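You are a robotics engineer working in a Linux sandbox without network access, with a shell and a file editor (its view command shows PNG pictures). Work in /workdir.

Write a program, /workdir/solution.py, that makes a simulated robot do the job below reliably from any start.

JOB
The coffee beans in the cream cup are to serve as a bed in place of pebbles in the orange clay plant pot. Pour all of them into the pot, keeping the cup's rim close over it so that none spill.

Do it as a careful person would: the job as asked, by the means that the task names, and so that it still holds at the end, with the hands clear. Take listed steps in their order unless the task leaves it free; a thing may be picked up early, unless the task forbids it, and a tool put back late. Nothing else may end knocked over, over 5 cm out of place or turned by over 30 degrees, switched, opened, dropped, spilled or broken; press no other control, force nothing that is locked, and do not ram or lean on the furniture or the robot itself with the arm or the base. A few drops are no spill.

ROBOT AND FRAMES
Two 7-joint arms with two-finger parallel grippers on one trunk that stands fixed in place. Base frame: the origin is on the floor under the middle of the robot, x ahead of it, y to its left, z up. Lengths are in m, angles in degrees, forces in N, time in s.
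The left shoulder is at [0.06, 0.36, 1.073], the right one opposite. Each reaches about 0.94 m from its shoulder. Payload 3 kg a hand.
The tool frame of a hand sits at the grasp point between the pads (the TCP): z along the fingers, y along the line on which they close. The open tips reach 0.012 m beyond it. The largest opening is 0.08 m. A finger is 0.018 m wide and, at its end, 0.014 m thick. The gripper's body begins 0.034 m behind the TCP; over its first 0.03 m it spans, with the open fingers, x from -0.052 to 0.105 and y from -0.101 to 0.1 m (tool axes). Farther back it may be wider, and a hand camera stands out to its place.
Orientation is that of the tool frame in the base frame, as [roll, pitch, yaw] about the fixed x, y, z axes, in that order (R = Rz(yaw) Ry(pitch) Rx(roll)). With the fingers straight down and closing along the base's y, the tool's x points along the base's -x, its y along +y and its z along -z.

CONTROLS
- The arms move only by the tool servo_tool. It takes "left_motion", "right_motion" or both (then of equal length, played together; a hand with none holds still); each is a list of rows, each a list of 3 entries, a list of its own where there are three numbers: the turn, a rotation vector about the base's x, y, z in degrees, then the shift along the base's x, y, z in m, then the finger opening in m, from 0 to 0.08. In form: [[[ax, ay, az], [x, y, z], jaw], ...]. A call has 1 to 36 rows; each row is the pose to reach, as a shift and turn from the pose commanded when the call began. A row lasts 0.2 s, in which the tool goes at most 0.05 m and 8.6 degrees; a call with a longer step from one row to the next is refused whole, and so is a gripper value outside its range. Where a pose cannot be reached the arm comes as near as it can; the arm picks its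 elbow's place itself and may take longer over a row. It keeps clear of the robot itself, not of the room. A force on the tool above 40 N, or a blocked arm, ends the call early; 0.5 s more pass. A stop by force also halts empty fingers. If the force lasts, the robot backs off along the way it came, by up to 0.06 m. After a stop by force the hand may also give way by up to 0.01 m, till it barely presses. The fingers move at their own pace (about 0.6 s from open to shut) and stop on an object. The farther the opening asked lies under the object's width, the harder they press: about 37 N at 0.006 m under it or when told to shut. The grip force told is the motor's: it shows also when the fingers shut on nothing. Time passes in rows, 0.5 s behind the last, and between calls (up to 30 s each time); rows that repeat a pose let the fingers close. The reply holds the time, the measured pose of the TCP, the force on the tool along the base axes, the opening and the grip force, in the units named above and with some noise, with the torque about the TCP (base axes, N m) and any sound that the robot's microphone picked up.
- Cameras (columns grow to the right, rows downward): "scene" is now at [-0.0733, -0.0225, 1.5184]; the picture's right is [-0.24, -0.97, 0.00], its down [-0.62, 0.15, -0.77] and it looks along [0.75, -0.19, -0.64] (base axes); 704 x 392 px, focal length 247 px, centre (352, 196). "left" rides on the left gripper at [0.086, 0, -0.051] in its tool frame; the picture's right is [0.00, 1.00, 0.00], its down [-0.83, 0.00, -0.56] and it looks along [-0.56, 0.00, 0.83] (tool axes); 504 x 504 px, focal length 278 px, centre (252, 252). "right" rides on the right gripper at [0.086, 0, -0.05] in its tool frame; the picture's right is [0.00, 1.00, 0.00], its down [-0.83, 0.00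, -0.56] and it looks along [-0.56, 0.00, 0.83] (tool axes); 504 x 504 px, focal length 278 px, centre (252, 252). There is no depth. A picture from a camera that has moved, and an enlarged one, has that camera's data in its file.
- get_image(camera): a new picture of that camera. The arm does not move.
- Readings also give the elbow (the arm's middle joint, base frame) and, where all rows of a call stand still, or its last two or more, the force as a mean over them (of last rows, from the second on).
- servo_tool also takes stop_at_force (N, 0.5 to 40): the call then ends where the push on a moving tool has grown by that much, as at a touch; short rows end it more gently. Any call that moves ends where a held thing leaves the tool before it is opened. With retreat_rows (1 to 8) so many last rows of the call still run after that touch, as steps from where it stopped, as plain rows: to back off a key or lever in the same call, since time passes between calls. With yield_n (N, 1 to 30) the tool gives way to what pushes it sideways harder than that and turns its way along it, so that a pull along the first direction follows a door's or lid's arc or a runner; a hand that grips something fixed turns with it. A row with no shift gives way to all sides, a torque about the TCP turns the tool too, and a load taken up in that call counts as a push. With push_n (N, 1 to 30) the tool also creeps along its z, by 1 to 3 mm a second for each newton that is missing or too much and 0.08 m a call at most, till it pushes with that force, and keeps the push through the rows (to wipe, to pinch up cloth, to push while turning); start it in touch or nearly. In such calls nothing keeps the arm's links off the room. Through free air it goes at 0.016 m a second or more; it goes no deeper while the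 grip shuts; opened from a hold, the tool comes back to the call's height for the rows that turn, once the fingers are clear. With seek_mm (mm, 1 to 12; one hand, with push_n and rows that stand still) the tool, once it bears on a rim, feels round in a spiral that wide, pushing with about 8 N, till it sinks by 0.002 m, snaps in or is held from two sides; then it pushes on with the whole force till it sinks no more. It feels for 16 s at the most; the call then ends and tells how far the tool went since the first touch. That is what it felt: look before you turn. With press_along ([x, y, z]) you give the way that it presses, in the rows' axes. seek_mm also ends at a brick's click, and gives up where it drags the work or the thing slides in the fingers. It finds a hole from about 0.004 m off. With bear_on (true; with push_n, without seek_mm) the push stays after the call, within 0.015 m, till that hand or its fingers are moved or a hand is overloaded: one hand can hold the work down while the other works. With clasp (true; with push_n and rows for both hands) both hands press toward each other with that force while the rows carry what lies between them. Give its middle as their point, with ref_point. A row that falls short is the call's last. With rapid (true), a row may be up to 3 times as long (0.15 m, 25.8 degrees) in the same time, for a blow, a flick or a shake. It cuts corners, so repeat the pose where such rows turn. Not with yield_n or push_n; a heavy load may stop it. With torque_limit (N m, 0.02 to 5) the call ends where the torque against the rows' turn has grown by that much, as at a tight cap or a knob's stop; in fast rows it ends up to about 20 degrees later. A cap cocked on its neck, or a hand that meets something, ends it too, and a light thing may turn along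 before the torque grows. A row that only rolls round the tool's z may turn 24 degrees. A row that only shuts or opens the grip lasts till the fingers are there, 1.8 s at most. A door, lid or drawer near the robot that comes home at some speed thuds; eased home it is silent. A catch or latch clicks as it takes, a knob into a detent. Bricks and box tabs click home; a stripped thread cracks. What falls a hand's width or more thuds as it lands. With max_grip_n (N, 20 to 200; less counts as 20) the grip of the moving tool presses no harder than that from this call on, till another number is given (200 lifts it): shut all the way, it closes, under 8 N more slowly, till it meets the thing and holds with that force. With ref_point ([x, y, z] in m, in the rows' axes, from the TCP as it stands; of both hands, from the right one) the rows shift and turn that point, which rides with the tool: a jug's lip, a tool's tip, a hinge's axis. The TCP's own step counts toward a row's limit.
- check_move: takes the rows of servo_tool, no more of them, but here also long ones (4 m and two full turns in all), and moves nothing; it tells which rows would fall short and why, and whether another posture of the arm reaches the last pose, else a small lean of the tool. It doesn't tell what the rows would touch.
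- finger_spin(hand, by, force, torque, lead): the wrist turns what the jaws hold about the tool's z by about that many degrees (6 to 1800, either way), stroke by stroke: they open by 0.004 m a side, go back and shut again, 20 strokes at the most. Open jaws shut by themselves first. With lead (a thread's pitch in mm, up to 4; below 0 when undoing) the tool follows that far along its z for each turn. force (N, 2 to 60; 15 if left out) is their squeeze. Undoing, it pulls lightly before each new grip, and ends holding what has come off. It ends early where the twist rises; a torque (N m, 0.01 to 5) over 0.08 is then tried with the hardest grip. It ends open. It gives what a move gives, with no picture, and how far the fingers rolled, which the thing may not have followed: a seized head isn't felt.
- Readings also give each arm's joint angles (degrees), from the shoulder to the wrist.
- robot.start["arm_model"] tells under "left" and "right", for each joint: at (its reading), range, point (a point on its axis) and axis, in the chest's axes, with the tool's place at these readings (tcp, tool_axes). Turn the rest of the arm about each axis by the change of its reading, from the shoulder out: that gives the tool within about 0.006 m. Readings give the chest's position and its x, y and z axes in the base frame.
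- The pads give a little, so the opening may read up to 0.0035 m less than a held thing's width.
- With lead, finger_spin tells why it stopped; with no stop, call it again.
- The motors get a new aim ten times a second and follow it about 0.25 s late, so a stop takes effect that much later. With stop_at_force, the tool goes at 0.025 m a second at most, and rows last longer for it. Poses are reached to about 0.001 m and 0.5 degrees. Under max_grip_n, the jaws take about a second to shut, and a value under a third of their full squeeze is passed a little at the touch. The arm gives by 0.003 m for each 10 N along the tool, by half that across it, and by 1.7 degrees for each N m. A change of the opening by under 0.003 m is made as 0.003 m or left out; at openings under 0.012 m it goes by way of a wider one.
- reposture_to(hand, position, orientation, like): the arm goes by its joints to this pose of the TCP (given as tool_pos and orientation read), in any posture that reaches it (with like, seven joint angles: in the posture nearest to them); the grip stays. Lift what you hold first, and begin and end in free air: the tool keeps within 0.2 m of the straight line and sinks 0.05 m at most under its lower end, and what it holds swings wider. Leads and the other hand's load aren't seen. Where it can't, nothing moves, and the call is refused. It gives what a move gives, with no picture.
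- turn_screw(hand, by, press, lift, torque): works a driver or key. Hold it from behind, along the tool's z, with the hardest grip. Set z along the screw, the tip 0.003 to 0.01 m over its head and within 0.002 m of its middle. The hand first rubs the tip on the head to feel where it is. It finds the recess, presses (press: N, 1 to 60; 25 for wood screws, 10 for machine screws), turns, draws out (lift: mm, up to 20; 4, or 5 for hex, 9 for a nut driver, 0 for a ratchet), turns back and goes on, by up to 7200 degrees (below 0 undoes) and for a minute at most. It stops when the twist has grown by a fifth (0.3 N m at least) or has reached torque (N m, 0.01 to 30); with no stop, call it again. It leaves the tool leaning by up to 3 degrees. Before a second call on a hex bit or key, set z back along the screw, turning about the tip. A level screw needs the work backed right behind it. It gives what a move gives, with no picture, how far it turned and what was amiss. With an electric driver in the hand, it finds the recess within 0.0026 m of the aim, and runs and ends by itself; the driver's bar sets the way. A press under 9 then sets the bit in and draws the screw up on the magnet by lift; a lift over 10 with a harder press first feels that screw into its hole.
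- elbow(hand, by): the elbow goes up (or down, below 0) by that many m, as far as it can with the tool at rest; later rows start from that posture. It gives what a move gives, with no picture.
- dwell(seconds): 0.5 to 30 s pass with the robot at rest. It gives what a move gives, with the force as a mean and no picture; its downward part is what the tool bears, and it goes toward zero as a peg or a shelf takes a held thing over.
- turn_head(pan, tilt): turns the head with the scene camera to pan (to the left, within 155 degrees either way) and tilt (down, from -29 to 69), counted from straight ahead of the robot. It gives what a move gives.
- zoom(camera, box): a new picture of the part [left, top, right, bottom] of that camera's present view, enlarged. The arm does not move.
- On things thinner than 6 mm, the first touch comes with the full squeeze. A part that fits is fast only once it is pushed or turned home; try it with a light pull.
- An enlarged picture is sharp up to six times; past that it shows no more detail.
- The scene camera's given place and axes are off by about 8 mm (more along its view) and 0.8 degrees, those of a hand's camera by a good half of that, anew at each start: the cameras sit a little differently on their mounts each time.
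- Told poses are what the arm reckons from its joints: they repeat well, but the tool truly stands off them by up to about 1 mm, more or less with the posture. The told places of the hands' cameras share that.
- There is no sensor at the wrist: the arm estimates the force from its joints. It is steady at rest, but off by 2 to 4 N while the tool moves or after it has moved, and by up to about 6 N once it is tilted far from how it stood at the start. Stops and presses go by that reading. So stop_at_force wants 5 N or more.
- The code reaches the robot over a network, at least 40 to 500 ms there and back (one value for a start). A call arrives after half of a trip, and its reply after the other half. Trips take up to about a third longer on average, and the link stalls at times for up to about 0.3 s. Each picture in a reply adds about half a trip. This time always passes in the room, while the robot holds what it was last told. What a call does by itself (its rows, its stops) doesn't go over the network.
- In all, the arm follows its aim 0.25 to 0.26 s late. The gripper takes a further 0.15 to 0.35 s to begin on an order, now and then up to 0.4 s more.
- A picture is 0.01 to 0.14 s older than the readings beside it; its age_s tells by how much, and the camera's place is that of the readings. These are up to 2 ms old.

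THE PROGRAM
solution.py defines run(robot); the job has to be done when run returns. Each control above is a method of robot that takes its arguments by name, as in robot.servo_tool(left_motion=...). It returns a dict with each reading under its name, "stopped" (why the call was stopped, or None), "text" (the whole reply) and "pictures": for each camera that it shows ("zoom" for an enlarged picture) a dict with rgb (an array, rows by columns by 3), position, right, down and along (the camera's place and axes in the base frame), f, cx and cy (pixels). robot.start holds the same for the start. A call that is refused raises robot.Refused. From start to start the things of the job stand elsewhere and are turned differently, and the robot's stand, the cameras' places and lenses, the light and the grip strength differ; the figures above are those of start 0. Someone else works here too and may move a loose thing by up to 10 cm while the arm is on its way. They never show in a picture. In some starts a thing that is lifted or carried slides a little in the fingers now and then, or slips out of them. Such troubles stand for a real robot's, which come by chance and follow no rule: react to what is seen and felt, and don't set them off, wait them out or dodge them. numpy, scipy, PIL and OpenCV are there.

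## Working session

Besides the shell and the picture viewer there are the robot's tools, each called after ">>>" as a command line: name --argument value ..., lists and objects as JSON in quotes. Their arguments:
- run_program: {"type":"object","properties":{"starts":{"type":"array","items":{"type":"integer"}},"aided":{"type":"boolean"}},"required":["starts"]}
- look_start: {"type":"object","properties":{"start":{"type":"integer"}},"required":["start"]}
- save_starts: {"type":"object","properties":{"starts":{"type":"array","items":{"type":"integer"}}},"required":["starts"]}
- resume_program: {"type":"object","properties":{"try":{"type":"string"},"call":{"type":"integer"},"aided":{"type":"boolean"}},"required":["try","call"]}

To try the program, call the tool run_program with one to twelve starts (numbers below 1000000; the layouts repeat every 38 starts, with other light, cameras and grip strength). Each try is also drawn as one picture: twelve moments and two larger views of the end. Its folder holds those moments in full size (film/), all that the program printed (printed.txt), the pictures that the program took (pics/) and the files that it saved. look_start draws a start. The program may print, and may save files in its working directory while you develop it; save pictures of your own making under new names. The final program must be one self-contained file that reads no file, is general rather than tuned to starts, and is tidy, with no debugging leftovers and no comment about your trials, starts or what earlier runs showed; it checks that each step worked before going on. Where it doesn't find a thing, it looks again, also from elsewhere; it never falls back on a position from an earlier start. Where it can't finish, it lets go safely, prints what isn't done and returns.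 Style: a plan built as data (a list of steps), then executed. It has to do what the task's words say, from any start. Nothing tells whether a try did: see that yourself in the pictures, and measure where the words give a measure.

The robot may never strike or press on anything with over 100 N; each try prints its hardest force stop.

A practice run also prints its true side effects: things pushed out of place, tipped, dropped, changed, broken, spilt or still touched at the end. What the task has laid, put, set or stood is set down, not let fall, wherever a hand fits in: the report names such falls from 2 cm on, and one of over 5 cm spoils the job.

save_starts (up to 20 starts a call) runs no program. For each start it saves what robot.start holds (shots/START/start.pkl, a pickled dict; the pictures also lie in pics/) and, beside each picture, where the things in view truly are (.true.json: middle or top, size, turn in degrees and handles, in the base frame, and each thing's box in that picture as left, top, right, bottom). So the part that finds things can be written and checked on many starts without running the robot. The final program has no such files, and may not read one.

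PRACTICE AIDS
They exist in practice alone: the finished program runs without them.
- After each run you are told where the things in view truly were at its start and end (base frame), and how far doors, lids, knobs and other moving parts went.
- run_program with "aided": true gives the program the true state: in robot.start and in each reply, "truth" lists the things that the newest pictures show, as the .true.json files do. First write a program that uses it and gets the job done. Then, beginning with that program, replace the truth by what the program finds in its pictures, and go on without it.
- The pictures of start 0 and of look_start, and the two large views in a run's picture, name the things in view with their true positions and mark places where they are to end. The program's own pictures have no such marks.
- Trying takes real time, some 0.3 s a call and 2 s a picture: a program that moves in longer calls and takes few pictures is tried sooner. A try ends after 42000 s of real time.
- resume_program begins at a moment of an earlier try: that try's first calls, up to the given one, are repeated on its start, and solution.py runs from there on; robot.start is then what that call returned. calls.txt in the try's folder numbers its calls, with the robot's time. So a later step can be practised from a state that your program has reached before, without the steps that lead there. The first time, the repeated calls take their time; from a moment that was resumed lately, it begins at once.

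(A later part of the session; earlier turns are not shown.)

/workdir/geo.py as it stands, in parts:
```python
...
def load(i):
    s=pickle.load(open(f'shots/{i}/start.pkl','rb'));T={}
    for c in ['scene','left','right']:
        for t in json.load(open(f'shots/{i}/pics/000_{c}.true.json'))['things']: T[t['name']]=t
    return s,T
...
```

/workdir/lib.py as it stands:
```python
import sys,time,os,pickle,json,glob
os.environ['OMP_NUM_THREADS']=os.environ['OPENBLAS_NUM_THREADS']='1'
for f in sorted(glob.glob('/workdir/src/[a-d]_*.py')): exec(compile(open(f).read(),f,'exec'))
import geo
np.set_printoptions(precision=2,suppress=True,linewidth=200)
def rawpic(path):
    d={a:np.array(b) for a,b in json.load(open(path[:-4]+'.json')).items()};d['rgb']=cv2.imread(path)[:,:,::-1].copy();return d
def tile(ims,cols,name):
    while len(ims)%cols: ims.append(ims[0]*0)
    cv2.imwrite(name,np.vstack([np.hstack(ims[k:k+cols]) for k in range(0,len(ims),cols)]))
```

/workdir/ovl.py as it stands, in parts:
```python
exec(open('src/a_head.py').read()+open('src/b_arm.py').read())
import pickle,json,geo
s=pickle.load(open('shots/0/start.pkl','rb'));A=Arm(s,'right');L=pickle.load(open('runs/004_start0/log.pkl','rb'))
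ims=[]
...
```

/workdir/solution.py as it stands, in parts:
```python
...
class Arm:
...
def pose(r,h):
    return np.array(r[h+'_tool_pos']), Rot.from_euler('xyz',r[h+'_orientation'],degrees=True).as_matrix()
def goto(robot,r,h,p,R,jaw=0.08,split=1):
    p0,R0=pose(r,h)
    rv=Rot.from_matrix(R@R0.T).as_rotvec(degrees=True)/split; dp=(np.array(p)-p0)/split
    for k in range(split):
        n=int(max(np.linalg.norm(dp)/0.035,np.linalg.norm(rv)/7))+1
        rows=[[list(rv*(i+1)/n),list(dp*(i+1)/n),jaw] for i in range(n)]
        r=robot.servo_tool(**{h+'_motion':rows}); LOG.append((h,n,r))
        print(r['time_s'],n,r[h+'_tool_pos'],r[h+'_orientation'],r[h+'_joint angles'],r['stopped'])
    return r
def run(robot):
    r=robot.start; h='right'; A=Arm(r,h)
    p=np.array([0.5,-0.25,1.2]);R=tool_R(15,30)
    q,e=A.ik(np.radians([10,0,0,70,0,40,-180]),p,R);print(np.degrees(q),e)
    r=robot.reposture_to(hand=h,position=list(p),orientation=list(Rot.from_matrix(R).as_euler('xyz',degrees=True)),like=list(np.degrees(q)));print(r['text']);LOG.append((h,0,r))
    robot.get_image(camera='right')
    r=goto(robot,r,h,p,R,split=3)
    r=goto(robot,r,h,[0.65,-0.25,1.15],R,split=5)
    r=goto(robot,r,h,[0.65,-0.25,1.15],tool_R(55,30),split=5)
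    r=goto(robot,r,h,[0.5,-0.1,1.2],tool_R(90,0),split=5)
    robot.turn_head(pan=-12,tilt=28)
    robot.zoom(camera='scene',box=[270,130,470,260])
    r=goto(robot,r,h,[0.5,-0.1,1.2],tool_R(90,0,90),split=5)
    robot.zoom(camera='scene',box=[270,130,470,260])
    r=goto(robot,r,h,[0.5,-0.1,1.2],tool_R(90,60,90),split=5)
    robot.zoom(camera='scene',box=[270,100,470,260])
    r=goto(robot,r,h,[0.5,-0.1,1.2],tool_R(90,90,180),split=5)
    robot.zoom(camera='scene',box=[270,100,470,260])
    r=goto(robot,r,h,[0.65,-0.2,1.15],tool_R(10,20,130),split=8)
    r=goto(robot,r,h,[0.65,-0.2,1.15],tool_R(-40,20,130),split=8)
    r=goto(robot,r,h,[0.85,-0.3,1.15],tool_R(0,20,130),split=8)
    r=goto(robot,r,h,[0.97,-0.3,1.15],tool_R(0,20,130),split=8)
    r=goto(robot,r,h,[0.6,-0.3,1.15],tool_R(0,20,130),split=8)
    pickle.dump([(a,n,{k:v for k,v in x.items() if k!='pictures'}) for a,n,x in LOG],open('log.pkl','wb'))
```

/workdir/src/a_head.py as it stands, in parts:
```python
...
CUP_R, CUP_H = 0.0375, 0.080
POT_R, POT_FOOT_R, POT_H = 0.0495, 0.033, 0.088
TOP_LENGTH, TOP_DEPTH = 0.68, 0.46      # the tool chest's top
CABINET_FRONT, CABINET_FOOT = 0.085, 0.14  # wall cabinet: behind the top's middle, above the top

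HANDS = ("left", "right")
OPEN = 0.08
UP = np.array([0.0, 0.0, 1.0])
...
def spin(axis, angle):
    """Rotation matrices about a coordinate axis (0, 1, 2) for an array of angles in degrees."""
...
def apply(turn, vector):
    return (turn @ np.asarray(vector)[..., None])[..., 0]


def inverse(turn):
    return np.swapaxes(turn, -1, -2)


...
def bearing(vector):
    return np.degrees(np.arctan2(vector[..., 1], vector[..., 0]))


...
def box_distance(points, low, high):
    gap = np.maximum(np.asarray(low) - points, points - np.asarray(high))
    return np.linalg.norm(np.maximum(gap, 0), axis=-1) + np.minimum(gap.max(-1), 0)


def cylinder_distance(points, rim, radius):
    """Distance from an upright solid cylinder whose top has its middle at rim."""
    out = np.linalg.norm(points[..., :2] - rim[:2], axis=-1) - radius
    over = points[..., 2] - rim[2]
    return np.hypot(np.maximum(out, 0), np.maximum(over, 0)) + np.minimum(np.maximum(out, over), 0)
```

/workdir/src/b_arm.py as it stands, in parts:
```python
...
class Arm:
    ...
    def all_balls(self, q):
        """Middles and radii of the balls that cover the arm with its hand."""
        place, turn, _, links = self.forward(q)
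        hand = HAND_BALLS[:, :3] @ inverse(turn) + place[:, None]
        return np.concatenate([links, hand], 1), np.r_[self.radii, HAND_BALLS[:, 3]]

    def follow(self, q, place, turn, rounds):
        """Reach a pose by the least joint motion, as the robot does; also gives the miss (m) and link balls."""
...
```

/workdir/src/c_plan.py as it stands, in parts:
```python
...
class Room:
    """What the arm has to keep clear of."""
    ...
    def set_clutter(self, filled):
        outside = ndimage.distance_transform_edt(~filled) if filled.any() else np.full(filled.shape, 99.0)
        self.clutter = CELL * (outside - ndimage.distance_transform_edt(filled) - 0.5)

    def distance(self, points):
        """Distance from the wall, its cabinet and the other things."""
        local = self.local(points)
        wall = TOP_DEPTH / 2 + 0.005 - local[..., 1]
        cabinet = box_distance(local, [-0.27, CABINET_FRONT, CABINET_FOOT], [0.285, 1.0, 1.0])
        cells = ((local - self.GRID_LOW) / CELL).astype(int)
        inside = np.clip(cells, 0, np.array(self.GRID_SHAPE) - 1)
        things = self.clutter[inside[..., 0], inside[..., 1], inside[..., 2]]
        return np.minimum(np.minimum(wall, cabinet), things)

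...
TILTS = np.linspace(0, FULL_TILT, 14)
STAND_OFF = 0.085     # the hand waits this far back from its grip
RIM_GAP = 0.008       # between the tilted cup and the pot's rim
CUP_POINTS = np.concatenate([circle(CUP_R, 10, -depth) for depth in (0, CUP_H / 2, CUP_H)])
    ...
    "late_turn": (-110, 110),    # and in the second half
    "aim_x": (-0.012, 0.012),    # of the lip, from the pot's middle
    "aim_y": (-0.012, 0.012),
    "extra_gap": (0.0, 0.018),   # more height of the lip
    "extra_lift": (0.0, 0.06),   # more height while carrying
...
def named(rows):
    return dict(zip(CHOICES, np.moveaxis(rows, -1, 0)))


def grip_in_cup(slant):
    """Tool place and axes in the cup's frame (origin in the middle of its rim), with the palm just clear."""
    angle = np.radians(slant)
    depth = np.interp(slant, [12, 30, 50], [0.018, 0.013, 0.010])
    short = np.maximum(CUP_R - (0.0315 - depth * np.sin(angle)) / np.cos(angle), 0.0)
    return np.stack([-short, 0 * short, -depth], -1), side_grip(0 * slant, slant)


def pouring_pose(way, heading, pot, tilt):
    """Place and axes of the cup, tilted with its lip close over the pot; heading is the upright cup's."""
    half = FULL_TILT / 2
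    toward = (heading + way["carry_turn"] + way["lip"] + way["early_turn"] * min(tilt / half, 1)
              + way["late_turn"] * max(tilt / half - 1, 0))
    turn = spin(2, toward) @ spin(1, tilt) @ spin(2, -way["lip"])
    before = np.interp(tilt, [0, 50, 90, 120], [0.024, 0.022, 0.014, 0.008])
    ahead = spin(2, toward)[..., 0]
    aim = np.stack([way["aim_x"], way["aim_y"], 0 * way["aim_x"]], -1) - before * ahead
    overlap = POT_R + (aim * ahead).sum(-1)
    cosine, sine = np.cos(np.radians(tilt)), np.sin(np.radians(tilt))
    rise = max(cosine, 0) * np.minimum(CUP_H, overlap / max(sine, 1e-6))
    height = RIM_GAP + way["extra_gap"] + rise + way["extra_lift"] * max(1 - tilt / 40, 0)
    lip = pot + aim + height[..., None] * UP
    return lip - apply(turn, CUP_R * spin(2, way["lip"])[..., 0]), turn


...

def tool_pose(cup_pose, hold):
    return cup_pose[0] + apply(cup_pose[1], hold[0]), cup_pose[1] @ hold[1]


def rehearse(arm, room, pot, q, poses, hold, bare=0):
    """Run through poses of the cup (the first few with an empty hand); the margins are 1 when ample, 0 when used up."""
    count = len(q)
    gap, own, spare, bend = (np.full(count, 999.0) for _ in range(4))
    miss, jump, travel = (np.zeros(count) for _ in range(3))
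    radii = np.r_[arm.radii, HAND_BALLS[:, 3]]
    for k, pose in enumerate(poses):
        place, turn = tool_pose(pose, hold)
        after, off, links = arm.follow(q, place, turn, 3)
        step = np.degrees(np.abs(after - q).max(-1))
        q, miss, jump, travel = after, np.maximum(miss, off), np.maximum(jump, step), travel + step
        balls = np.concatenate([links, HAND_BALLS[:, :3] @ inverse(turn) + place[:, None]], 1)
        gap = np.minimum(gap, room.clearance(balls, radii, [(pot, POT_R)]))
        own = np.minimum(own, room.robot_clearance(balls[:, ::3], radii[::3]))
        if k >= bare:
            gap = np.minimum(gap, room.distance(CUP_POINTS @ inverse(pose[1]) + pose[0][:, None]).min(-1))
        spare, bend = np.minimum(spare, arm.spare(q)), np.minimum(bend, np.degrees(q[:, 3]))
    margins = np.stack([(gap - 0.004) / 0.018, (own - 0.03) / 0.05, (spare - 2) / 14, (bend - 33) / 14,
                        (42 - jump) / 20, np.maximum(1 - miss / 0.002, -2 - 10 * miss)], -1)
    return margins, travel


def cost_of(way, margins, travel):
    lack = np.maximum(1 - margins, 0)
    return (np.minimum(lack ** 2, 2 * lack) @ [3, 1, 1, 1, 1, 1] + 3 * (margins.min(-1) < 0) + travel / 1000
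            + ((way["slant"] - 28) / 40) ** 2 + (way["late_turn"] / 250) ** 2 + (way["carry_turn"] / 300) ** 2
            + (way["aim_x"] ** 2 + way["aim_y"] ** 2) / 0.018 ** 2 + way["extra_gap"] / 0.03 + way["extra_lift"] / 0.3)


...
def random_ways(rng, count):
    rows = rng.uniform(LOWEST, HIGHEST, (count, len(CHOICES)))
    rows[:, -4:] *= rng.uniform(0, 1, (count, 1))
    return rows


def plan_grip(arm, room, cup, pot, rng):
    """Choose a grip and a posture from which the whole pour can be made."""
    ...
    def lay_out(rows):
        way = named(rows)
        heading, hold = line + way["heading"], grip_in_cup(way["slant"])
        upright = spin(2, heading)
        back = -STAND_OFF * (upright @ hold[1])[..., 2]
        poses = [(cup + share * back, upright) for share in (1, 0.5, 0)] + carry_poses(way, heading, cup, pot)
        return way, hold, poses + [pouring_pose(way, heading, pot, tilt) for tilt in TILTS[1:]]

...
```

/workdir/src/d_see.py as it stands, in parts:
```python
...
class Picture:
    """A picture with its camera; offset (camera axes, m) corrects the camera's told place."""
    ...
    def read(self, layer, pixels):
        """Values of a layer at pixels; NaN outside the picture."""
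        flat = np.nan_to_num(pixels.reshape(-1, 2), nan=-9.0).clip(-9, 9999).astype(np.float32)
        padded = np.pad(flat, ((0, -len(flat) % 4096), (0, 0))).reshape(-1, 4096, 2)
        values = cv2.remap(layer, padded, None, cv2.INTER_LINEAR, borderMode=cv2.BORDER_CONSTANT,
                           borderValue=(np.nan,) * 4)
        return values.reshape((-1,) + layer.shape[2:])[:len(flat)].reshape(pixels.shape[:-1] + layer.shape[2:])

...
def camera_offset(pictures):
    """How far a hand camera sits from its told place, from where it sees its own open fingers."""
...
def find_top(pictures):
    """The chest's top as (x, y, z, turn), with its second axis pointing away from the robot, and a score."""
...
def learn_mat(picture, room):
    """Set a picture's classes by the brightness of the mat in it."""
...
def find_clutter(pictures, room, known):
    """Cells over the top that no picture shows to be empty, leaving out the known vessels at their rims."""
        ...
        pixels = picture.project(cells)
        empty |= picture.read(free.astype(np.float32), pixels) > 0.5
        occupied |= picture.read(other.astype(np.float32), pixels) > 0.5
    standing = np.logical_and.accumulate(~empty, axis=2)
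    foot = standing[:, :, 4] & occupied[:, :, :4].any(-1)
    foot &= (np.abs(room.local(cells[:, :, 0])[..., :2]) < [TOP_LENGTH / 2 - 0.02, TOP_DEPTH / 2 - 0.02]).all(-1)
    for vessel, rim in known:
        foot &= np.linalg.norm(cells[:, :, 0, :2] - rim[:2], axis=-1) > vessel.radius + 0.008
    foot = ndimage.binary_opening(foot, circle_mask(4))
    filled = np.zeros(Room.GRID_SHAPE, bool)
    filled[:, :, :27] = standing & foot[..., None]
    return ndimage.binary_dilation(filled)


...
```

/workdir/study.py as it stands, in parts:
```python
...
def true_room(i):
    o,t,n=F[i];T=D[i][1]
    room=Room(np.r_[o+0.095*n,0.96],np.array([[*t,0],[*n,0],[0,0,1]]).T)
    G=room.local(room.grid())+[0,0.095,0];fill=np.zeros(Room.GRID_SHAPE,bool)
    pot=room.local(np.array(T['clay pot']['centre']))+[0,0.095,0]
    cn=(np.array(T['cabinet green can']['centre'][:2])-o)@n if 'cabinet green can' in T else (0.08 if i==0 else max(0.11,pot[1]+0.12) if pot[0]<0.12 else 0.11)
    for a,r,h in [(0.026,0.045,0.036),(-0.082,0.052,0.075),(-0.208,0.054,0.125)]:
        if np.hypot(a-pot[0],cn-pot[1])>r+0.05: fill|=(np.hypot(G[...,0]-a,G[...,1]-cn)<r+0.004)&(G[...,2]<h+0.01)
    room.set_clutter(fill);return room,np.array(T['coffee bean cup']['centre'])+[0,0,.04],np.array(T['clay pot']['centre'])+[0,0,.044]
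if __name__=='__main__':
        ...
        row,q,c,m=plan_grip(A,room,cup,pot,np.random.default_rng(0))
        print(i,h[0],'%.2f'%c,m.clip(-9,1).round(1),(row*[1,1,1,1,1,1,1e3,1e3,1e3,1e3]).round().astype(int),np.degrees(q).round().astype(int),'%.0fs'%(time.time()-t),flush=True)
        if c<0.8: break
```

View /workdir/v/a.png

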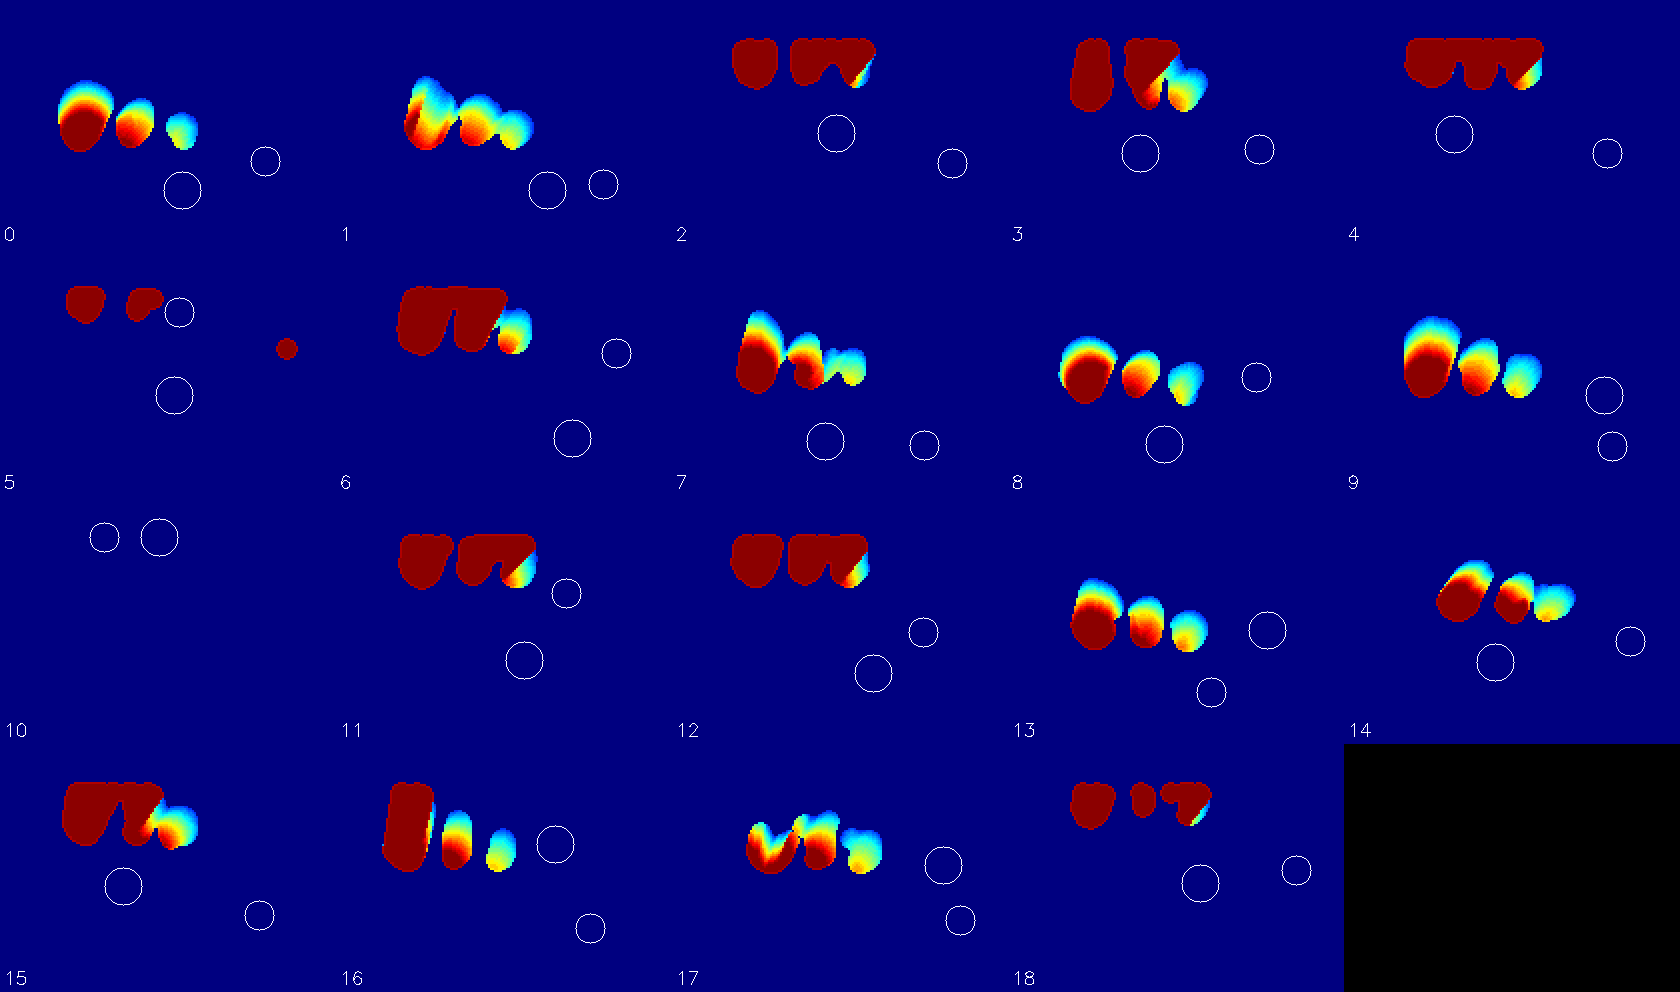

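```bash
cd /workdir; python - <<'E'
s=open('src/a_head.py').read()
s=s.replace("CABINET_FRONT, CABINET_FOOT = 0.085, 0.14  # wall cabinet: behind the top's middle, above the top\n",
"""# The wall cabinet and its drawer handles, as boxes from the middle of the top (along, back, up).
CABINET = (([-0.26, 0.098, 0.140], [0.28, 1.0, 1.0]), ([-0.23, 0.080, 0.168], [0.25, 1.0, 1.0]))
""")
open('src/a_head.py','w').write(s)
s=open('src/c_plan.py').read()
s=s.replace("cabinet = box_distance(local, [-0.27, CABINET_FRONT, CABINET_FOOT], [0.285, 1.0, 1.0])","cabinet = np.minimum(*(box_distance(local, *box) for box in CABINET))")
s=s.replace('''    "aim_x": (-0.012, 0.012),    # of the lip, from the pot's middle
    "aim_y": (-0.012, 0.012),
''','''    "aim_x": (-0.016, 0.016),    # of the lip, from the pot's middle
    "aim_y": (-0.016, 0.016),
    "draw_out": (0.0, 0.08),     # away from the wall while the cup is lifted
    "keep_out": (0.0, 0.06),     # away from the wall until it is well tilted
''')
a=s.index("def pouring_pose");b=s.index("def tool_pose")
s=s[:a]+'''def pouring_pose(way, heading, room, pot, tilt):
    """Place and axes of the cup, tilted with its lip close over the pot; heading is that of the standing cup."""
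    half = 65.0
    toward = (heading + way["carry_turn"] + way["lip"] + way["early_turn"] * min(tilt / half, 1)
              + way["late_turn"] * max(tilt / half - 1, 0))
    turn = spin(2, toward) @ spin(1, tilt) @ spin(2, -way["lip"])
    ahead = spin(2, toward)[..., 0]
    before = np.interp(tilt, [0, 50, 90, 120], [0.024, 0.022, 0.014, 0.008])
    aim = np.stack([way["aim_x"], way["aim_y"], 0 * way["aim_x"]], -1) - before * ahead
    aside = -np.multiply.outer(way["keep_out"] * np.interp(tilt, [20, 55], [1, 0]), room.axes[:, 1])
    overlap = POT_R + (aim * ahead).sum(-1) + np.maximum((aside * ahead).sum(-1), 0)
    cosine, sine = np.cos(np.radians(tilt)), np.sin(np.radians(tilt))
    rise = max(cosine, 0) * np.minimum(CUP_H, overlap / max(sine, 1e-6))
    height = RIM_GAP + way["extra_gap"] + rise + way["extra_lift"] * max(1 - tilt / 40, 0)
    lip = pot + aim + aside + height[..., None] * UP
    return lip - apply(turn, CUP_R * spin(2, way["lip"])[..., 0]), turn


def lift_poses(way, heading, room, cup, pot):
    """Poses of the upright cup from where it stands up to the carrying height."""
    over, _ = pouring_pose(way, heading, room, pot, 0.0)
    out = -np.multiply.outer(way["draw_out"], room.axes[:, 1])
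    rise = (over[..., 2:] - cup[2]) * UP
    return [(cup + a * out + b * rise, spin(2, heading)) for a, b in ((0, 0.15), (0.5, 0.25), (1, 0.4), (1, 0.7), (1, 1))]


def carry_poses(way, heading, room, raised, pot):
    """Poses of the upright cup from its raised place across to the pot."""
    over, _ = pouring_pose(way, heading, room, pot, 0.0)
    return [(raised + share * (over - raised), spin(2, heading + share * way["carry_turn"]))
            for share in np.linspace(0, 1, 9)[1:]]


'''+s[b:]
s=s.replace('''poses, hold, bare=0):
    """Run through poses of the cup (the first few with an empty hand); the margins are 1 when ample, 0 when used up."""''','''poses, hold, bare=0):
    """Run through poses of the cup (the first few with an empty hand); margins are 1 when ample, 0 when used up."""''')
s=s.replace('''            gap = np.minimum(gap, room.distance(CUP_POINTS @ inverse(pose[1]) + pose[0][:, None]).min(-1))
''','''            shell = CUP_POINTS @ inverse(pose[1]) + pose[0][:, None]
            to_pot = cylinder_distance(shell, pot, POT_R) + 0.012
            gap = np.minimum(gap, np.minimum(room.distance(shell), to_pot).min(-1))
''')
s=s.replace('''+ way["extra_gap"] / 0.03 + way["extra_lift"] / 0.3)''','''+ way["extra_gap"] / 0.03
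            + (way["extra_lift"] + way["draw_out"] + way["keep_out"]) / 0.3)''')
s=s.replace("rows[:, -4:] *=","rows[:, -6:] *=")
s=s.replace('''        poses = [(cup + share * back, upright) for share in (1, 0.5, 0)] + carry_poses(way, heading, cup, pot)
        return way, hold, poses + [pouring_pose(way, heading, pot, tilt) for tilt in TILTS[1:]]''','''        poses = [(cup + share * back, upright) for share in (1, 0.5, 0)] + lift_poses(way, heading, room, cup, pot)
        poses += carry_poses(way, heading, room, poses[-1][0], pot)
        return way, hold, poses + [pouring_pose(way, heading, room, pot, tilt) for tilt in TILTS[1:]]''')
open('src/c_plan.py','w').write(s)
s=open('study.py').read()
s=s.replace("o+0.095*n","o+0.1*n").replace("[0,0.095,0]","[0,0.1,0]").replace("1e3,1e3,1e3,1e3]","1e3,1e3,1e3,1e3,1e3,1e3]")
open('study.py','w').write(s)
E
python study.py '[6,11,16,17,0]' > s1.txt 2>&1 & python study.py '[21,22,27,31,33]' > s2.txt 2>&1; wait; cat s1.txt s2.txt
cat > aid_main.py <<'E'
import pickle
def pose_of(r,h): return np.array(r[h+'_tool_pos']),Rotation.from_euler('xyz',r[h+'_orientation'],degrees=True).as_matrix()
class B:
    def __init__(s,robot): s.robot=robot;s.r=robot.start;s.log=[];s.jaw={'left':OPEN,'right':OPEN}
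    def go(s,h,poses,step=0.03,deg=6,**kw):
        p0,R0=pose_of(s.r,h);path=[];pp,RR=p0,R0
        for p,R in poses:
            rv=Rotation.from_matrix(R@RR.T).as_rotvec();n=max(1,int(np.ceil(max(np.linalg.norm(p-pp)/step,np.degrees(np.linalg.norm(rv))/deg))))
            path+=[(pp+(p-pp)*k/n,Rotation.from_rotvec(rv*k/n).as_matrix()@RR) for k in range(1,n+1)];pp,RR=p,R
        for a in range(0,len(path),30):
            p0,R0=pose_of(s.r,h)
            rows=[[list(Rotation.from_matrix(R@R0.T).as_rotvec(degrees=True)),list(p-p0),s.jaw[h]] for p,R in path[a:a+30]]
            s.r=s.robot.servo_tool(**{h+'_motion':rows},**kw)
        r=s.r;print(r['time_s'],'err',((pose_of(r,h)[0]-path[-1][0])*1e3).round(1),r[h+'_joint angles'],'F',r[h+'_contact_force'],r[h+'_torque'],r[h+'_opening'],r[h+'_gripper_force'],r['stopped'],[l for l in r['text'].split('\n') if 'sound' in l])
    def snap(s,cam,tag,h):
        x=s.robot.get_image(camera=cam);T={t['name']:t for t in x['truth'] if t['name'] in('coffee bean cup','clay pot')}
        s.log.append(dict(tag=tag,cam=cam,pic=x['pictures'][cam],T=T,r={k:v for k,v in s.r.items() if k not in('pictures','truth')},h=h))
        c=T.get('coffee bean cup')
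        if c: p,R=pose_of(s.r,h);print('   ',tag,'cup',c['centre'],'tilt',c['tilt'],'in tool',(1e3*(np.array(c['centre'])-p)@R).round(1),'pot',T.get('clay pot',{}).get('centre'))
        return T
def run(robot):
    b=B(robot);s=robot.start
    try: job(b,robot,s)
    finally: pickle.dump((s,b.log),open('log.pkl','wb'))
def job(b,robot,s):
    T={t['name']:t for t in s['truth']};cup=np.array(T['coffee bean cup']['centre'])+[0,0,.04];pot=np.array(T['clay pot']['centre'])+[0,0,.044]
    offs={h:camera_offset([Picture(s['pictures'][h])])[0] for h in HANDS}
    pics=[Picture(s['pictures']['scene'])]+[Picture(s['pictures'][h],offs[h]) for h in HANDS]
    pose,sc=find_top(pics);pose[2]=0.96;room=Room(pose[:3],spin(2,pose[3]))
    for p in pics:learn_mat(p,room)
    room.set_clutter(find_clutter(pics,room,[(CUP,cup),(POT,pot)]))
    h='right';A=Arm(s,h);L=Arm(s,'left')
    b.go('left',[(np.array([0.30,0.36,1.42]),pose_of(s,'left')[1])])
    P,rad=L.all_balls(np.radians([b.r['left_joint angles']]));room.parked=(P[0],rad)
    row,q,c,m=plan_grip(A,room,cup,pot,np.random.default_rng(0));print(row.round(3),np.degrees(q).round(),c,m.round(1))
    way=named(row);heading=bearing(cup-A.shoulder)+way['heading'];hold=grip_in_cup(way['slant'])
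    p,R=tool_pose((cup,spin(2,heading)),hold);so=p-STAND_OFF*R[:,2]
    hi=so+0.15*UP-0.03*room.axes[:,1];qq=q[None]
    for k in range(1,6): qq=A.follow(qq,(so+(hi-so)*k/5)[None],R[None],4)[0]
    b.r=robot.reposture_to(hand=h,position=list(hi),orientation=list(Rotation.from_matrix(R).as_euler('xyz',degrees=True)),like=list(np.degrees(qq[0])));print(np.degrees(qq).round(),b.r[h+'_joint angles'])
    b.snap(h,'high',h)
    b.go(h,[(so,R)]);T=b.snap(h,'standoff',h)
    cup=np.array(T['coffee bean cup']['centre'])+[0,0,.04];p,R=tool_pose((cup,spin(2,heading)),hold)
    b.go(h,[(p-0.04*R[:,2],R)],step=0.015);b.snap(h,'near',h)
    b.go(h,[(p,R)],step=0.006);b.snap(h,'at',h)
    b.jaw[h]=0.0;b.go(h,[(p,R)]*6,max_grip_n=40);b.snap(h,'shut',h)
    tp=lambda P:[tool_pose(x,hold) for x in P]
    lift=lift_poses(way,heading,room,cup,pot);b.go(h,tp(lift[:1]),step=0.008);b.snap(h,'lift1',h);b.go(h,tp(lift[1:]),step=0.015);T=b.snap(h,'lift2',h)
    T=b.snap('scene','sc',h);pot=np.array(T['clay pot']['centre'])+[0,0,.044]
    carry=carry_poses(way,heading,room,lift[-1][0],pot);b.go(h,tp(carry),step=0.02,deg=5);b.snap(h,'over',h)
    last=0
    for t in (50,70,85,100,110,120,130):
        b.go(h,tp([pouring_pose(way,heading,room,pot,x) for x in np.arange(last+2.5,t+.1,2.5)]),step=0.02,deg=6);last=t;b.snap(h,f't{t}',h)
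    b.go(h,tp([pouring_pose(way,heading,room,pot,x) for x in np.arange(125,-1,-5)]),step=0.03,deg=7);b.snap(h,'up',h)
    b.go(h,tp(carry[::-1]+lift[::-1]),step=0.03);b.snap(h,'back',h)
    b.go(h,[(p-0.004*UP,R)],step=0.004,stop_at_force=6);b.snap(h,'down',h)
    b.jaw[h]=OPEN;b.go(h,[pose_of(b.r,h)]*5);b.snap(h,'open',h)
    b.go(h,[(so,R)],step=0.01);b.go(h,[(hi,R)]);b.snap(h,'end',h)
E
cat src/[a-d]_*.py aid_main.py > solution.py
```

```text
6 r 1.20 [0.7 1.  0.9 0.4 1.  1. ] [37 31  9 25 88 66 -1 -3 30  1  1 13] [ 46  57 -57  68 108  64  91] 6s
6 l 0.93 [1.  1.  1.  0.9 1.  1. ] [ 23  32  15  15 -30  92  -1  -1  50   3   8   9] [ 10  42  23  74 -83  32 -97] 6s
11 r 1.12 [0.7 0.9 1.  0.7 0.9 1. ] [52 23 26 27 23 90  0  2 33  7  7  5] [-139  -56  135   63  107   78   78] 6s
11 l 3.61 [0.  1.  0.9 0.6 1.  1. ] [75 35 26  5 51 83 -2  1 43 10  1 15] [ 20  59  40  44 -87  98 -78] 6s
16 r 4.30 [0.2 1.  0.7 1.  0.9 1. ] [-21  22  79  -8  33   4 -13 -14   0  32  17  60] [-105  -19  128  114 -119   16  -37] 6s
16 l 4.85 [0.  1.  1.  0.9 1.  1. ] [ 75  13  69  -6 -13  20  -7 -15  38  47  10  26] [ 57  60 -12  50 -66  88 -71] 6s
17 r 1.71 [0.4 1.  1.  0.8 1.  1. ] [-29  14 -48  17  -8 -27  -5  -3   2  14   7  17] [  54   27  -31  105 -112   33  -40] 6s
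17 l 1.26 [0.8 1.  1.  1.  0.9 1. ] [26 19 48  4 24 54 -4  1 29 35 14 34] [ 53  38 -25  84 -96  20 -59] 6s
0 r 0.30 [1.  1.  0.9 1.  1.  1. ] [ 70  24 -19  31  -3  48   1   0   9   4   1   2] [-3 41  6 74 65 78 68] 6s
21 r 0.84 [1.  1.  0.9 1.  1.  1. ] [26 21 -9 31 86  7 -3 -4 40  6  6 19] [ 37  40 -20  81 108  35  70] 6s
21 l 2.03 [0.4 1.  1.  1.  1.  1. ] [29 30 30 44 44 50  2 -5 31 23  8  8] [  0  36  34  88 -96  41 -82] 6s
22 r 0.41 [0.9 0.9 1.  1.  1.  1. ] [-17  35 -16   4  -8  -7   0   3  17   3   0   6] [  27   30   -9   91  -61   11 -107] 6s
27 r 3.30 [0.3 1.  1.  1.  1.  1. ] [ 55  13  59 -49  17  11 -13 -16   5  20   7  13] [-31  28  52 115  74  54  51] 6s
27 l 4.45 [0.1 1.  0.6 1.  1.  1. ] [  9  31  67  14  61   1  -5 -16  33  27  15  21] [ -20   -7   46  129 -144    3  -29] 6s
31 r 0.76 [0.8 1.  1.  1.  1.  1. ] [-38  18 -29  -1  41 -74  -4  -6   7   3   0  23] [ 13 -15  28 150 -99  49 -43] 6s
33 r 0.30 [1. 1. 1. 1. 1. 1.] [-19  31 -15 -23 -18   0   1  -1  12   4   1   2] [  -1   48   51   81 -104   38  -95] 6s
```

>>> run_program --starts '[0]' --aided true

```text
start 0: the program ran to its end; ended at 64 s after 43 calls; force stops 0; side effects: none; picture: runs/005_start0/film.png
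truly, at the start (base frame, m): coffee bean cup middle [0.791, -0.081, 1.0], turned 97.0 degrees; clay pot middle [0.592, 0.012, 1.004], turned -135.0 degrees; lags drawer middle [0.665, 0.422, 1.37], slid to 0.0 (shut 0.0, open 0.11); red wire nuts drawer middle [0.665, 0.422, 1.428], slid to 0.0 (shut 0.0, open 0.11); brads drawer middle [0.724, 0.362, 1.37], slid to 0.0 (shut 0.0, open 0.11); spacers drawer middle [0.665, 0.422, 1.312], slid to 0.0 (shut 0.0, open 0.11); lock nuts drawer middle [0.665, 0.422, 1.486], slid to 0.0 (shut 0.0, open 0.11); o-rings drawer middle [0.724, 0.362, 1.312], slid to 0.0 (shut 0.0, open 0.11); green anchors drawer middle [0.665, 0.422, 1.254], slid to 0.0 (shut 0.0, open 0.11); cotters drawer middle [0.784, 0.303, 1.37], slid to 0.0 (shut 0.0, open 0.11); grommets drawer middle [0.724, 0.362, 1.254], slid to -0.0 (shut 0.0, open 0.11); yellow wire nuts drawer middle [0.784, 0.303, 1.312], slid to 0.0 (shut 0.0, open 0.11); plugs drawer middle [0.665, 0.422, 1.196], slid to 0.0 (shut 0.0, open 0.11); clips drawer middle [0.784, 0.303, 1.254], slid to 0.0 (shut 0.0, open 0.11); wing nuts drawer middle [0.724, 0.362, 1.196], slid to 0.0 (shut 0.0, open 0.11); wall anchor middle [0.686, 0.445, 1.247], turned -42.0 degrees
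truly, at the end (base frame, m): coffee bean cup middle [0.791, -0.083, 1.0], turned 97.0 degrees; clay pot middle [0.592, 0.012, 1.004], turned -135.0 degrees; red wire nuts drawer middle [0.665, 0.422, 1.428], slid to 0.0 (shut 0.0, open 0.11); edge banding middle [0.68, 0.12, 0.978], turned -71.0 degrees; lags drawer middle [0.665, 0.422, 1.37], slid to 0.0 (shut 0.0, open 0.11); lock nuts drawer middle [0.665, 0.422, 1.486], slid to 0.0 (shut 0.0, open 0.11); staples drawer middle [0.962, 0.125, 1.196], slid to 0.0 (shut 0.0, open 0.11); studs drawer middle [0.962, 0.125, 1.254], slid to 0.0 (shut 0.0, open 0.11); spacers drawer middle [0.665, 0.422, 1.312], slid to 0.0 (shut 0.0, open 0.11); dowels drawer middle [0.962, 0.125, 1.138], slid to 0.0 (shut 0.0, open 0.11); pipe caps drawer middle [0.962, 0.125, 1.312], slid to 0.0 (shut 0.0, open 0.11); tacks drawer middle [0.903, 0.184, 1.196], slid to 0.0 (shut 0.0, open 0.11); seals drawer middle [0.903, 0.184, 1.254], slid to 0.0 (shut 0.0, open 0.11); long bolts drawer middle [0.903, 0.184, 1.138], slid to 0.0 (shut 0.0, open 0.11); green anchors drawer middle [0.665, 0.422, 1.254], slid to 0.0 (shut 0.0, open 0.11); fuses drawer middle [0.903, 0.184, 1.312], slid to -0.0 (shut 0.0, open 0.11)
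truly, parts that move: lags drawer slides from 0 (shut) to 110 (open) mm: 0 at the start, 0 to 0 on the way, 0 at the end; red wire nuts drawer slides from 0 (shut) to 110 (open) mm: 0 at the start, 0 to 0 on the way, 0 at the end; brads drawer slides from 0 (shut) to 110 (open) mm: 0 at the start, 0 to 0 on the way, 0 at the end; spacers drawer slides from 0 (shut) to 110 (open) mm: 0 at the start, 0 to 0 on the way, 0 at the end; lock nuts drawer slides from 0 (shut) to 110 (open) mm: 0 at the start, 0 to 0 on the way, 0 at the end; o-rings drawer slides from 0 (shut) to 110 (open) mm: 0 at the start, 0 to 0 on the way, 0 at the end; green anchors drawer slides from 0 (shut) to 110 (open) mm: 0 at the start, 0 to 0 on the way, 0 at the end; cotters drawer slides from 0 (shut) to 110 (open) mm: 0 at the start, 0 to 0 on the way, 0 at the end
-0.1, 0.0] 0.0729 36.9 None []
    t85 cup [0.539, 0.027, 1.092] tilt 85 in tool [-17.4   1.2  20.2] pot [0.592, 0.012, 1.004]
40.5 err [-0.6 -0.1  1. ] [148.9, -58.3, -95.2, 89.1, -15.2, 79.0, -111.1] F [-3.5, 0.9, -1.3] [-0.07, -0.24, -0.2] 0.0729 36.9 None []
    t100 cup [0.552, 0.027, 1.1] tilt 100 in tool [-16.8   0.9  20.2] pot [0.592, 0.012, 1.004]
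41.9 err [ 0.3 -0.1 -0.7] [149.5, -62.9, -95.8, 85.8, -10.0, 80.6, -108.5] F [-1.4, -1.5, -0.1] [-0.05, -0.06, -0.17] 0.0729 36.6 None []
    t110 cup [0.563, 0.025, 1.104] tilt 110 in tool [-17.3   0.6  19.6] pot [0.592, 0.012, 1.004]
43.4 err [ 0.4 -0.1  0.5] [148.9, -67.4, -95.6, 84.4, -5.1, 80.6, -106.1] F [-1.7, -0.6, -1.0] [-0.01, -0.12, -0.27] 0.0729 37.2 None []
    t120 cup [0.573, 0.022, 1.108] tilt 120 in tool [-17.3   0.4  20.2] pot [0.592, 0.012, 1.004]
44.9 err [-0.5 -0.6 -0.1] [146.6, -72.1, -94.9, 86.4, 0.1, 77.7, -104.2] F [-1.4, 1.2, 1.3] [-0.33, -0.16, -0.07] 0.0729 36.5 None []
    t130 cup [0.581, 0.018, 1.109] tilt 130 in tool [-16.9   0.   20.1] pot [0.592, 0.012, 1.004]
50.7 err [-0.5  1.2 -0.5] [115.7, -62.7, -85.4, 134.3, -82.5, 14.1, -162.6] F [-2.2, 0.0, -0.6] [-0.07, -0.2, -0.17] 0.0729 37.0 None []
    up cup [0.547, -0.035, 1.097] tilt 0 in tool [-19.    1.3  20.3] pot [0.592, 0.012, 1.004]
55.6 err [ 0.8 -0.2  0. ] [140.3, -69.1, -107.4, 95.0, -88.0, 12.1, -160.4] F [-1.2, 0.2, 1.3] [-0.16, 0.05, 0.16] 0.0729 37.1 None []
    back cup [0.792, -0.082, 1.015] tilt 0 in tool [-18.9   0.6  20.2] pot [0.592, 0.012, 1.004]
57.7 err [-0.2 -0.9  3.9] [140.9, -69.2, -109.3, 94.6, -91.3, 10.4, -156.8] F [-0.3, -0.8, 1.4] [-0.11, 0.04, 0.16] 0.0729 37.5 stopped in row 5 (right hand): the force on the tool changed by as much as was asked; the commanded pose now lies on the row's line, as far along as the tool got []
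    down cup [0.791, -0.083, 1.0] tilt 0 in tool [-19.3   0.8  20.1] pot [0.592, 0.012, 1.004]
59.5 err [0. 0. 0.] [140.7, -69.4, -109.0, 94.7, -90.3, 10.8, -157.6] F [-0.8, -0.8, 1.2] [-0.07, 0.06, 0.12] 0.0799 0.1 None []
    open cup [0.791, -0.083, 1.0] tilt 0 in tool [-19.2   1.   20.2] pot [0.592, 0.012, 1.004]
62.0 err [0.1 0.  0.1] [126.3, -62.5, -103.3, 109.6, -88.7, 9.7, -156.9] F [-1.9, 0.6, 2.1] [-0.2, 0.0, -0.05] 0.0799 0.1 None []
63.7 err [-0.1 -0.4 -0.1] [115.9, -61.0, -82.8, 112.0, -68.6, 25.3, -170.6] F [-1.5, -1.3, 2.0] [0.04, -0.03, 0.15] 0.0799 0.1 None []
    end cup [0.791, -0.083, 1.0] tilt 0 in tool [-134.7    1.4  205.1] pot [0.592, 0.012, 1.004]
```

```bash
cd /workdir; R=runs/005_start0; head -28 $R/printed.txt | cut -c1-190; cat > showlog.py <<'E'
from lib import *
s,L=pickle.load(open(sys.argv[1]+'/log.pkl','rb'));ims=[]
for e in L:
    if e['cam']=='scene' or (len(sys.argv)>2 and e['tag'] not in sys.argv[2:]):continue
    im=cv2.resize(e['pic']['rgb'][:,:,::-1],(340,340),interpolation=cv2.INTER_AREA);cv2.putText(im,e['tag'],(4,18),0,.6,(0,255,255),2);ims.append(im)
tile(ims,5,'v/a.png')
E
python showlog.py $R
```

```text
3.7 err [ 0.1  0.4 -0.9] [11.5, -41.0, -4.9, 101.4, -3.5, 119.3, 6.1] F [-0.2, -1.9, 1.4] [0.2, -0.14, 0.01] 0.0799 0.1 None []
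[ 2.3379e+01  2.9357e+01 -1.8251e+01  1.9450e+01 -5.5999e+01 -2.2643e+01
  0.0000e+00 -1.0000e-03  1.0000e-03  4.0000e-03  0.0000e+00  1.0000e-03] [ 125.  -67. -100.  110.  -93.   14. -156.] 0.21896900527145272 [1.  5.2 0.9 3.7 1.5 1. ]
[[ 116.  -64.  -82.  112.  -73.   28. -169.]] [116.3, -63.0, -82.1, 111.8, -72.1, 26.5, -168.6]
    high cup [0.791, -0.081, 1.0] tilt 0 in tool [-135.5   -1.2  204.5] pot [0.592, 0.012, 1.004]
17.6 err [-0.9  0.3  0.1] [125.8, -64.0, -102.2, 109.7, -90.9, 11.0, -155.4] F [-1.3, -0.4, 1.4] [-0.13, -0.11, 0.06] 0.0799 0.0 None []
    standoff cup [0.791, -0.081, 1.0] tilt 0 in tool [-19.3   0.6 106.1] pot [0.592, 0.012, 1.004]
19.1 err [ 0.1 -0.3 -0.1] [133.5, -67.9, -105.1, 102.1, -90.0, 11.9, -158.1] F [-2.2, -0.8, 2.6] [-0.16, 0.0, 0.1] 0.0799 0.1 None []
    near cup [0.791, -0.081, 1.0] tilt 0 in tool [-18.7   0.3  60.9] pot [0.592, 0.012, 1.004]
21.1 err [0.4 0.2 0.3] [140.5, -70.7, -107.7, 94.6, -91.4, 12.3, -158.1] F [-1.8, -0.7, 3.1] [-0.23, -0.03, 0.01] 0.0799 0.0 None []
    at cup [0.791, -0.081, 1.0] tilt 0 in tool [-19.4  -0.2  20.7] pot [0.592, 0.012, 1.004]
23.0 err [ 0.1 -0.3  0.2] [140.5, -70.8, -107.9, 94.6, -92.0, 11.8, -157.5] F [-1.9, -1.3, 2.1] [-0.23, -0.11, 0.05] 0.0731 37.2 None []
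    shut cup [0.792, -0.082, 1.0] tilt 0 in tool [-19.2   1.1  21. ] pot [0.592, 0.012, 1.004]
24.0 err [-0.  -0.2 -0.2] [139.9, -70.0, -106.5, 95.1, -90.1, 12.9, -158.8] F [-1.5, -1.0, -1.3] [0.03, -0.06, 0.02] 0.0731 37.4 None []
    lift1 cup [0.792, -0.082, 1.014] tilt 0 in tool [-19.4   1.3  21.1] pot [0.592, 0.012, 1.004]
25.9 err [0.2 0.2 0.4] [137.5, -66.9, -98.3, 95.5, -80.5, 20.1, -165.3] F [-0.5, -1.8, -0.9] [-0.04, -0.05, 0.02] 0.0731 37.0 None []
    lift2 cup [0.791, -0.082, 1.098] tilt 0 in tool [-18.9   0.7  20.2] pot [0.592, 0.012, 1.004]
    sc cup [0.791, -0.082, 1.098] tilt 0 in tool [-18.9   0.7  20.2] pot [0.592, 0.012, 1.004]
29.8 err [ 0.2 -0.5 -0.2] [115.6, -63.8, -85.0, 134.4, -81.8, 15.3, -163.9] F [-1.8, 0.5, -0.3] [-0.23, -0.16, -0.03] 0.0731 36.8 None []
    over cup [0.547, -0.036, 1.097] tilt 1 in tool [-19.    0.5  20.8] pot [0.592, 0.012, 1.004]
34.4 err [-0.8  0.4  0.1] [131.6, -42.5, -81.9, 117.1, -45.4, 57.1, -126.1] F [-1.0, -3.0, 0.1] [0.14, -0.21, 0.04] 0.0729 37.0 None []
    t50 cup [0.516, 0.008, 1.083] tilt 50 in tool [-17.6   0.3  20.7] pot [0.592, 0.012, 1.004]
36.7 err [-0.2  0.4  0.1] [142.6, -45.5, -90.3, 103.6, -31.1, 68.3, -117.2] F [-1.2, -1.8, -0.1] [0.12, -0.16, -0.11] 0.0729 37.5 None []
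    t70 cup [0.527, 0.025, 1.09] tilt 70 in tool [-17.3   0.9  20. ] pot [0.592, 0.012, 1.004]
38.6 err [ 0.8 -0.  -0.8] [147.2, -51.8, -93.9, 95.1, -23.1, 75.1, -114.9] F [-1.4, -1.1, -2.3] [0.05, -0.1, 0.0] 0.0729 36.9 None []
    t85 cup [0.539, 0.027, 1.092] tilt 85 in tool [-17.4   1.2  20.2] pot [0.592, 0.012, 1.004]
40.5 err [-0.6 -0.1  1. ] [148.9, -58.3, -95.2, 89.1, -15.2, 79.0, -111.1] F [-3.5, 0.9, -1.3] [-0.07, -0.24, -0.2] 0.0729 36.9 None []
    t100 cup [0.552, 0.027, 1.1] tilt 100 in tool [-16.8   0.9  20.2] pot [0.592, 0.012, 1.004]
```

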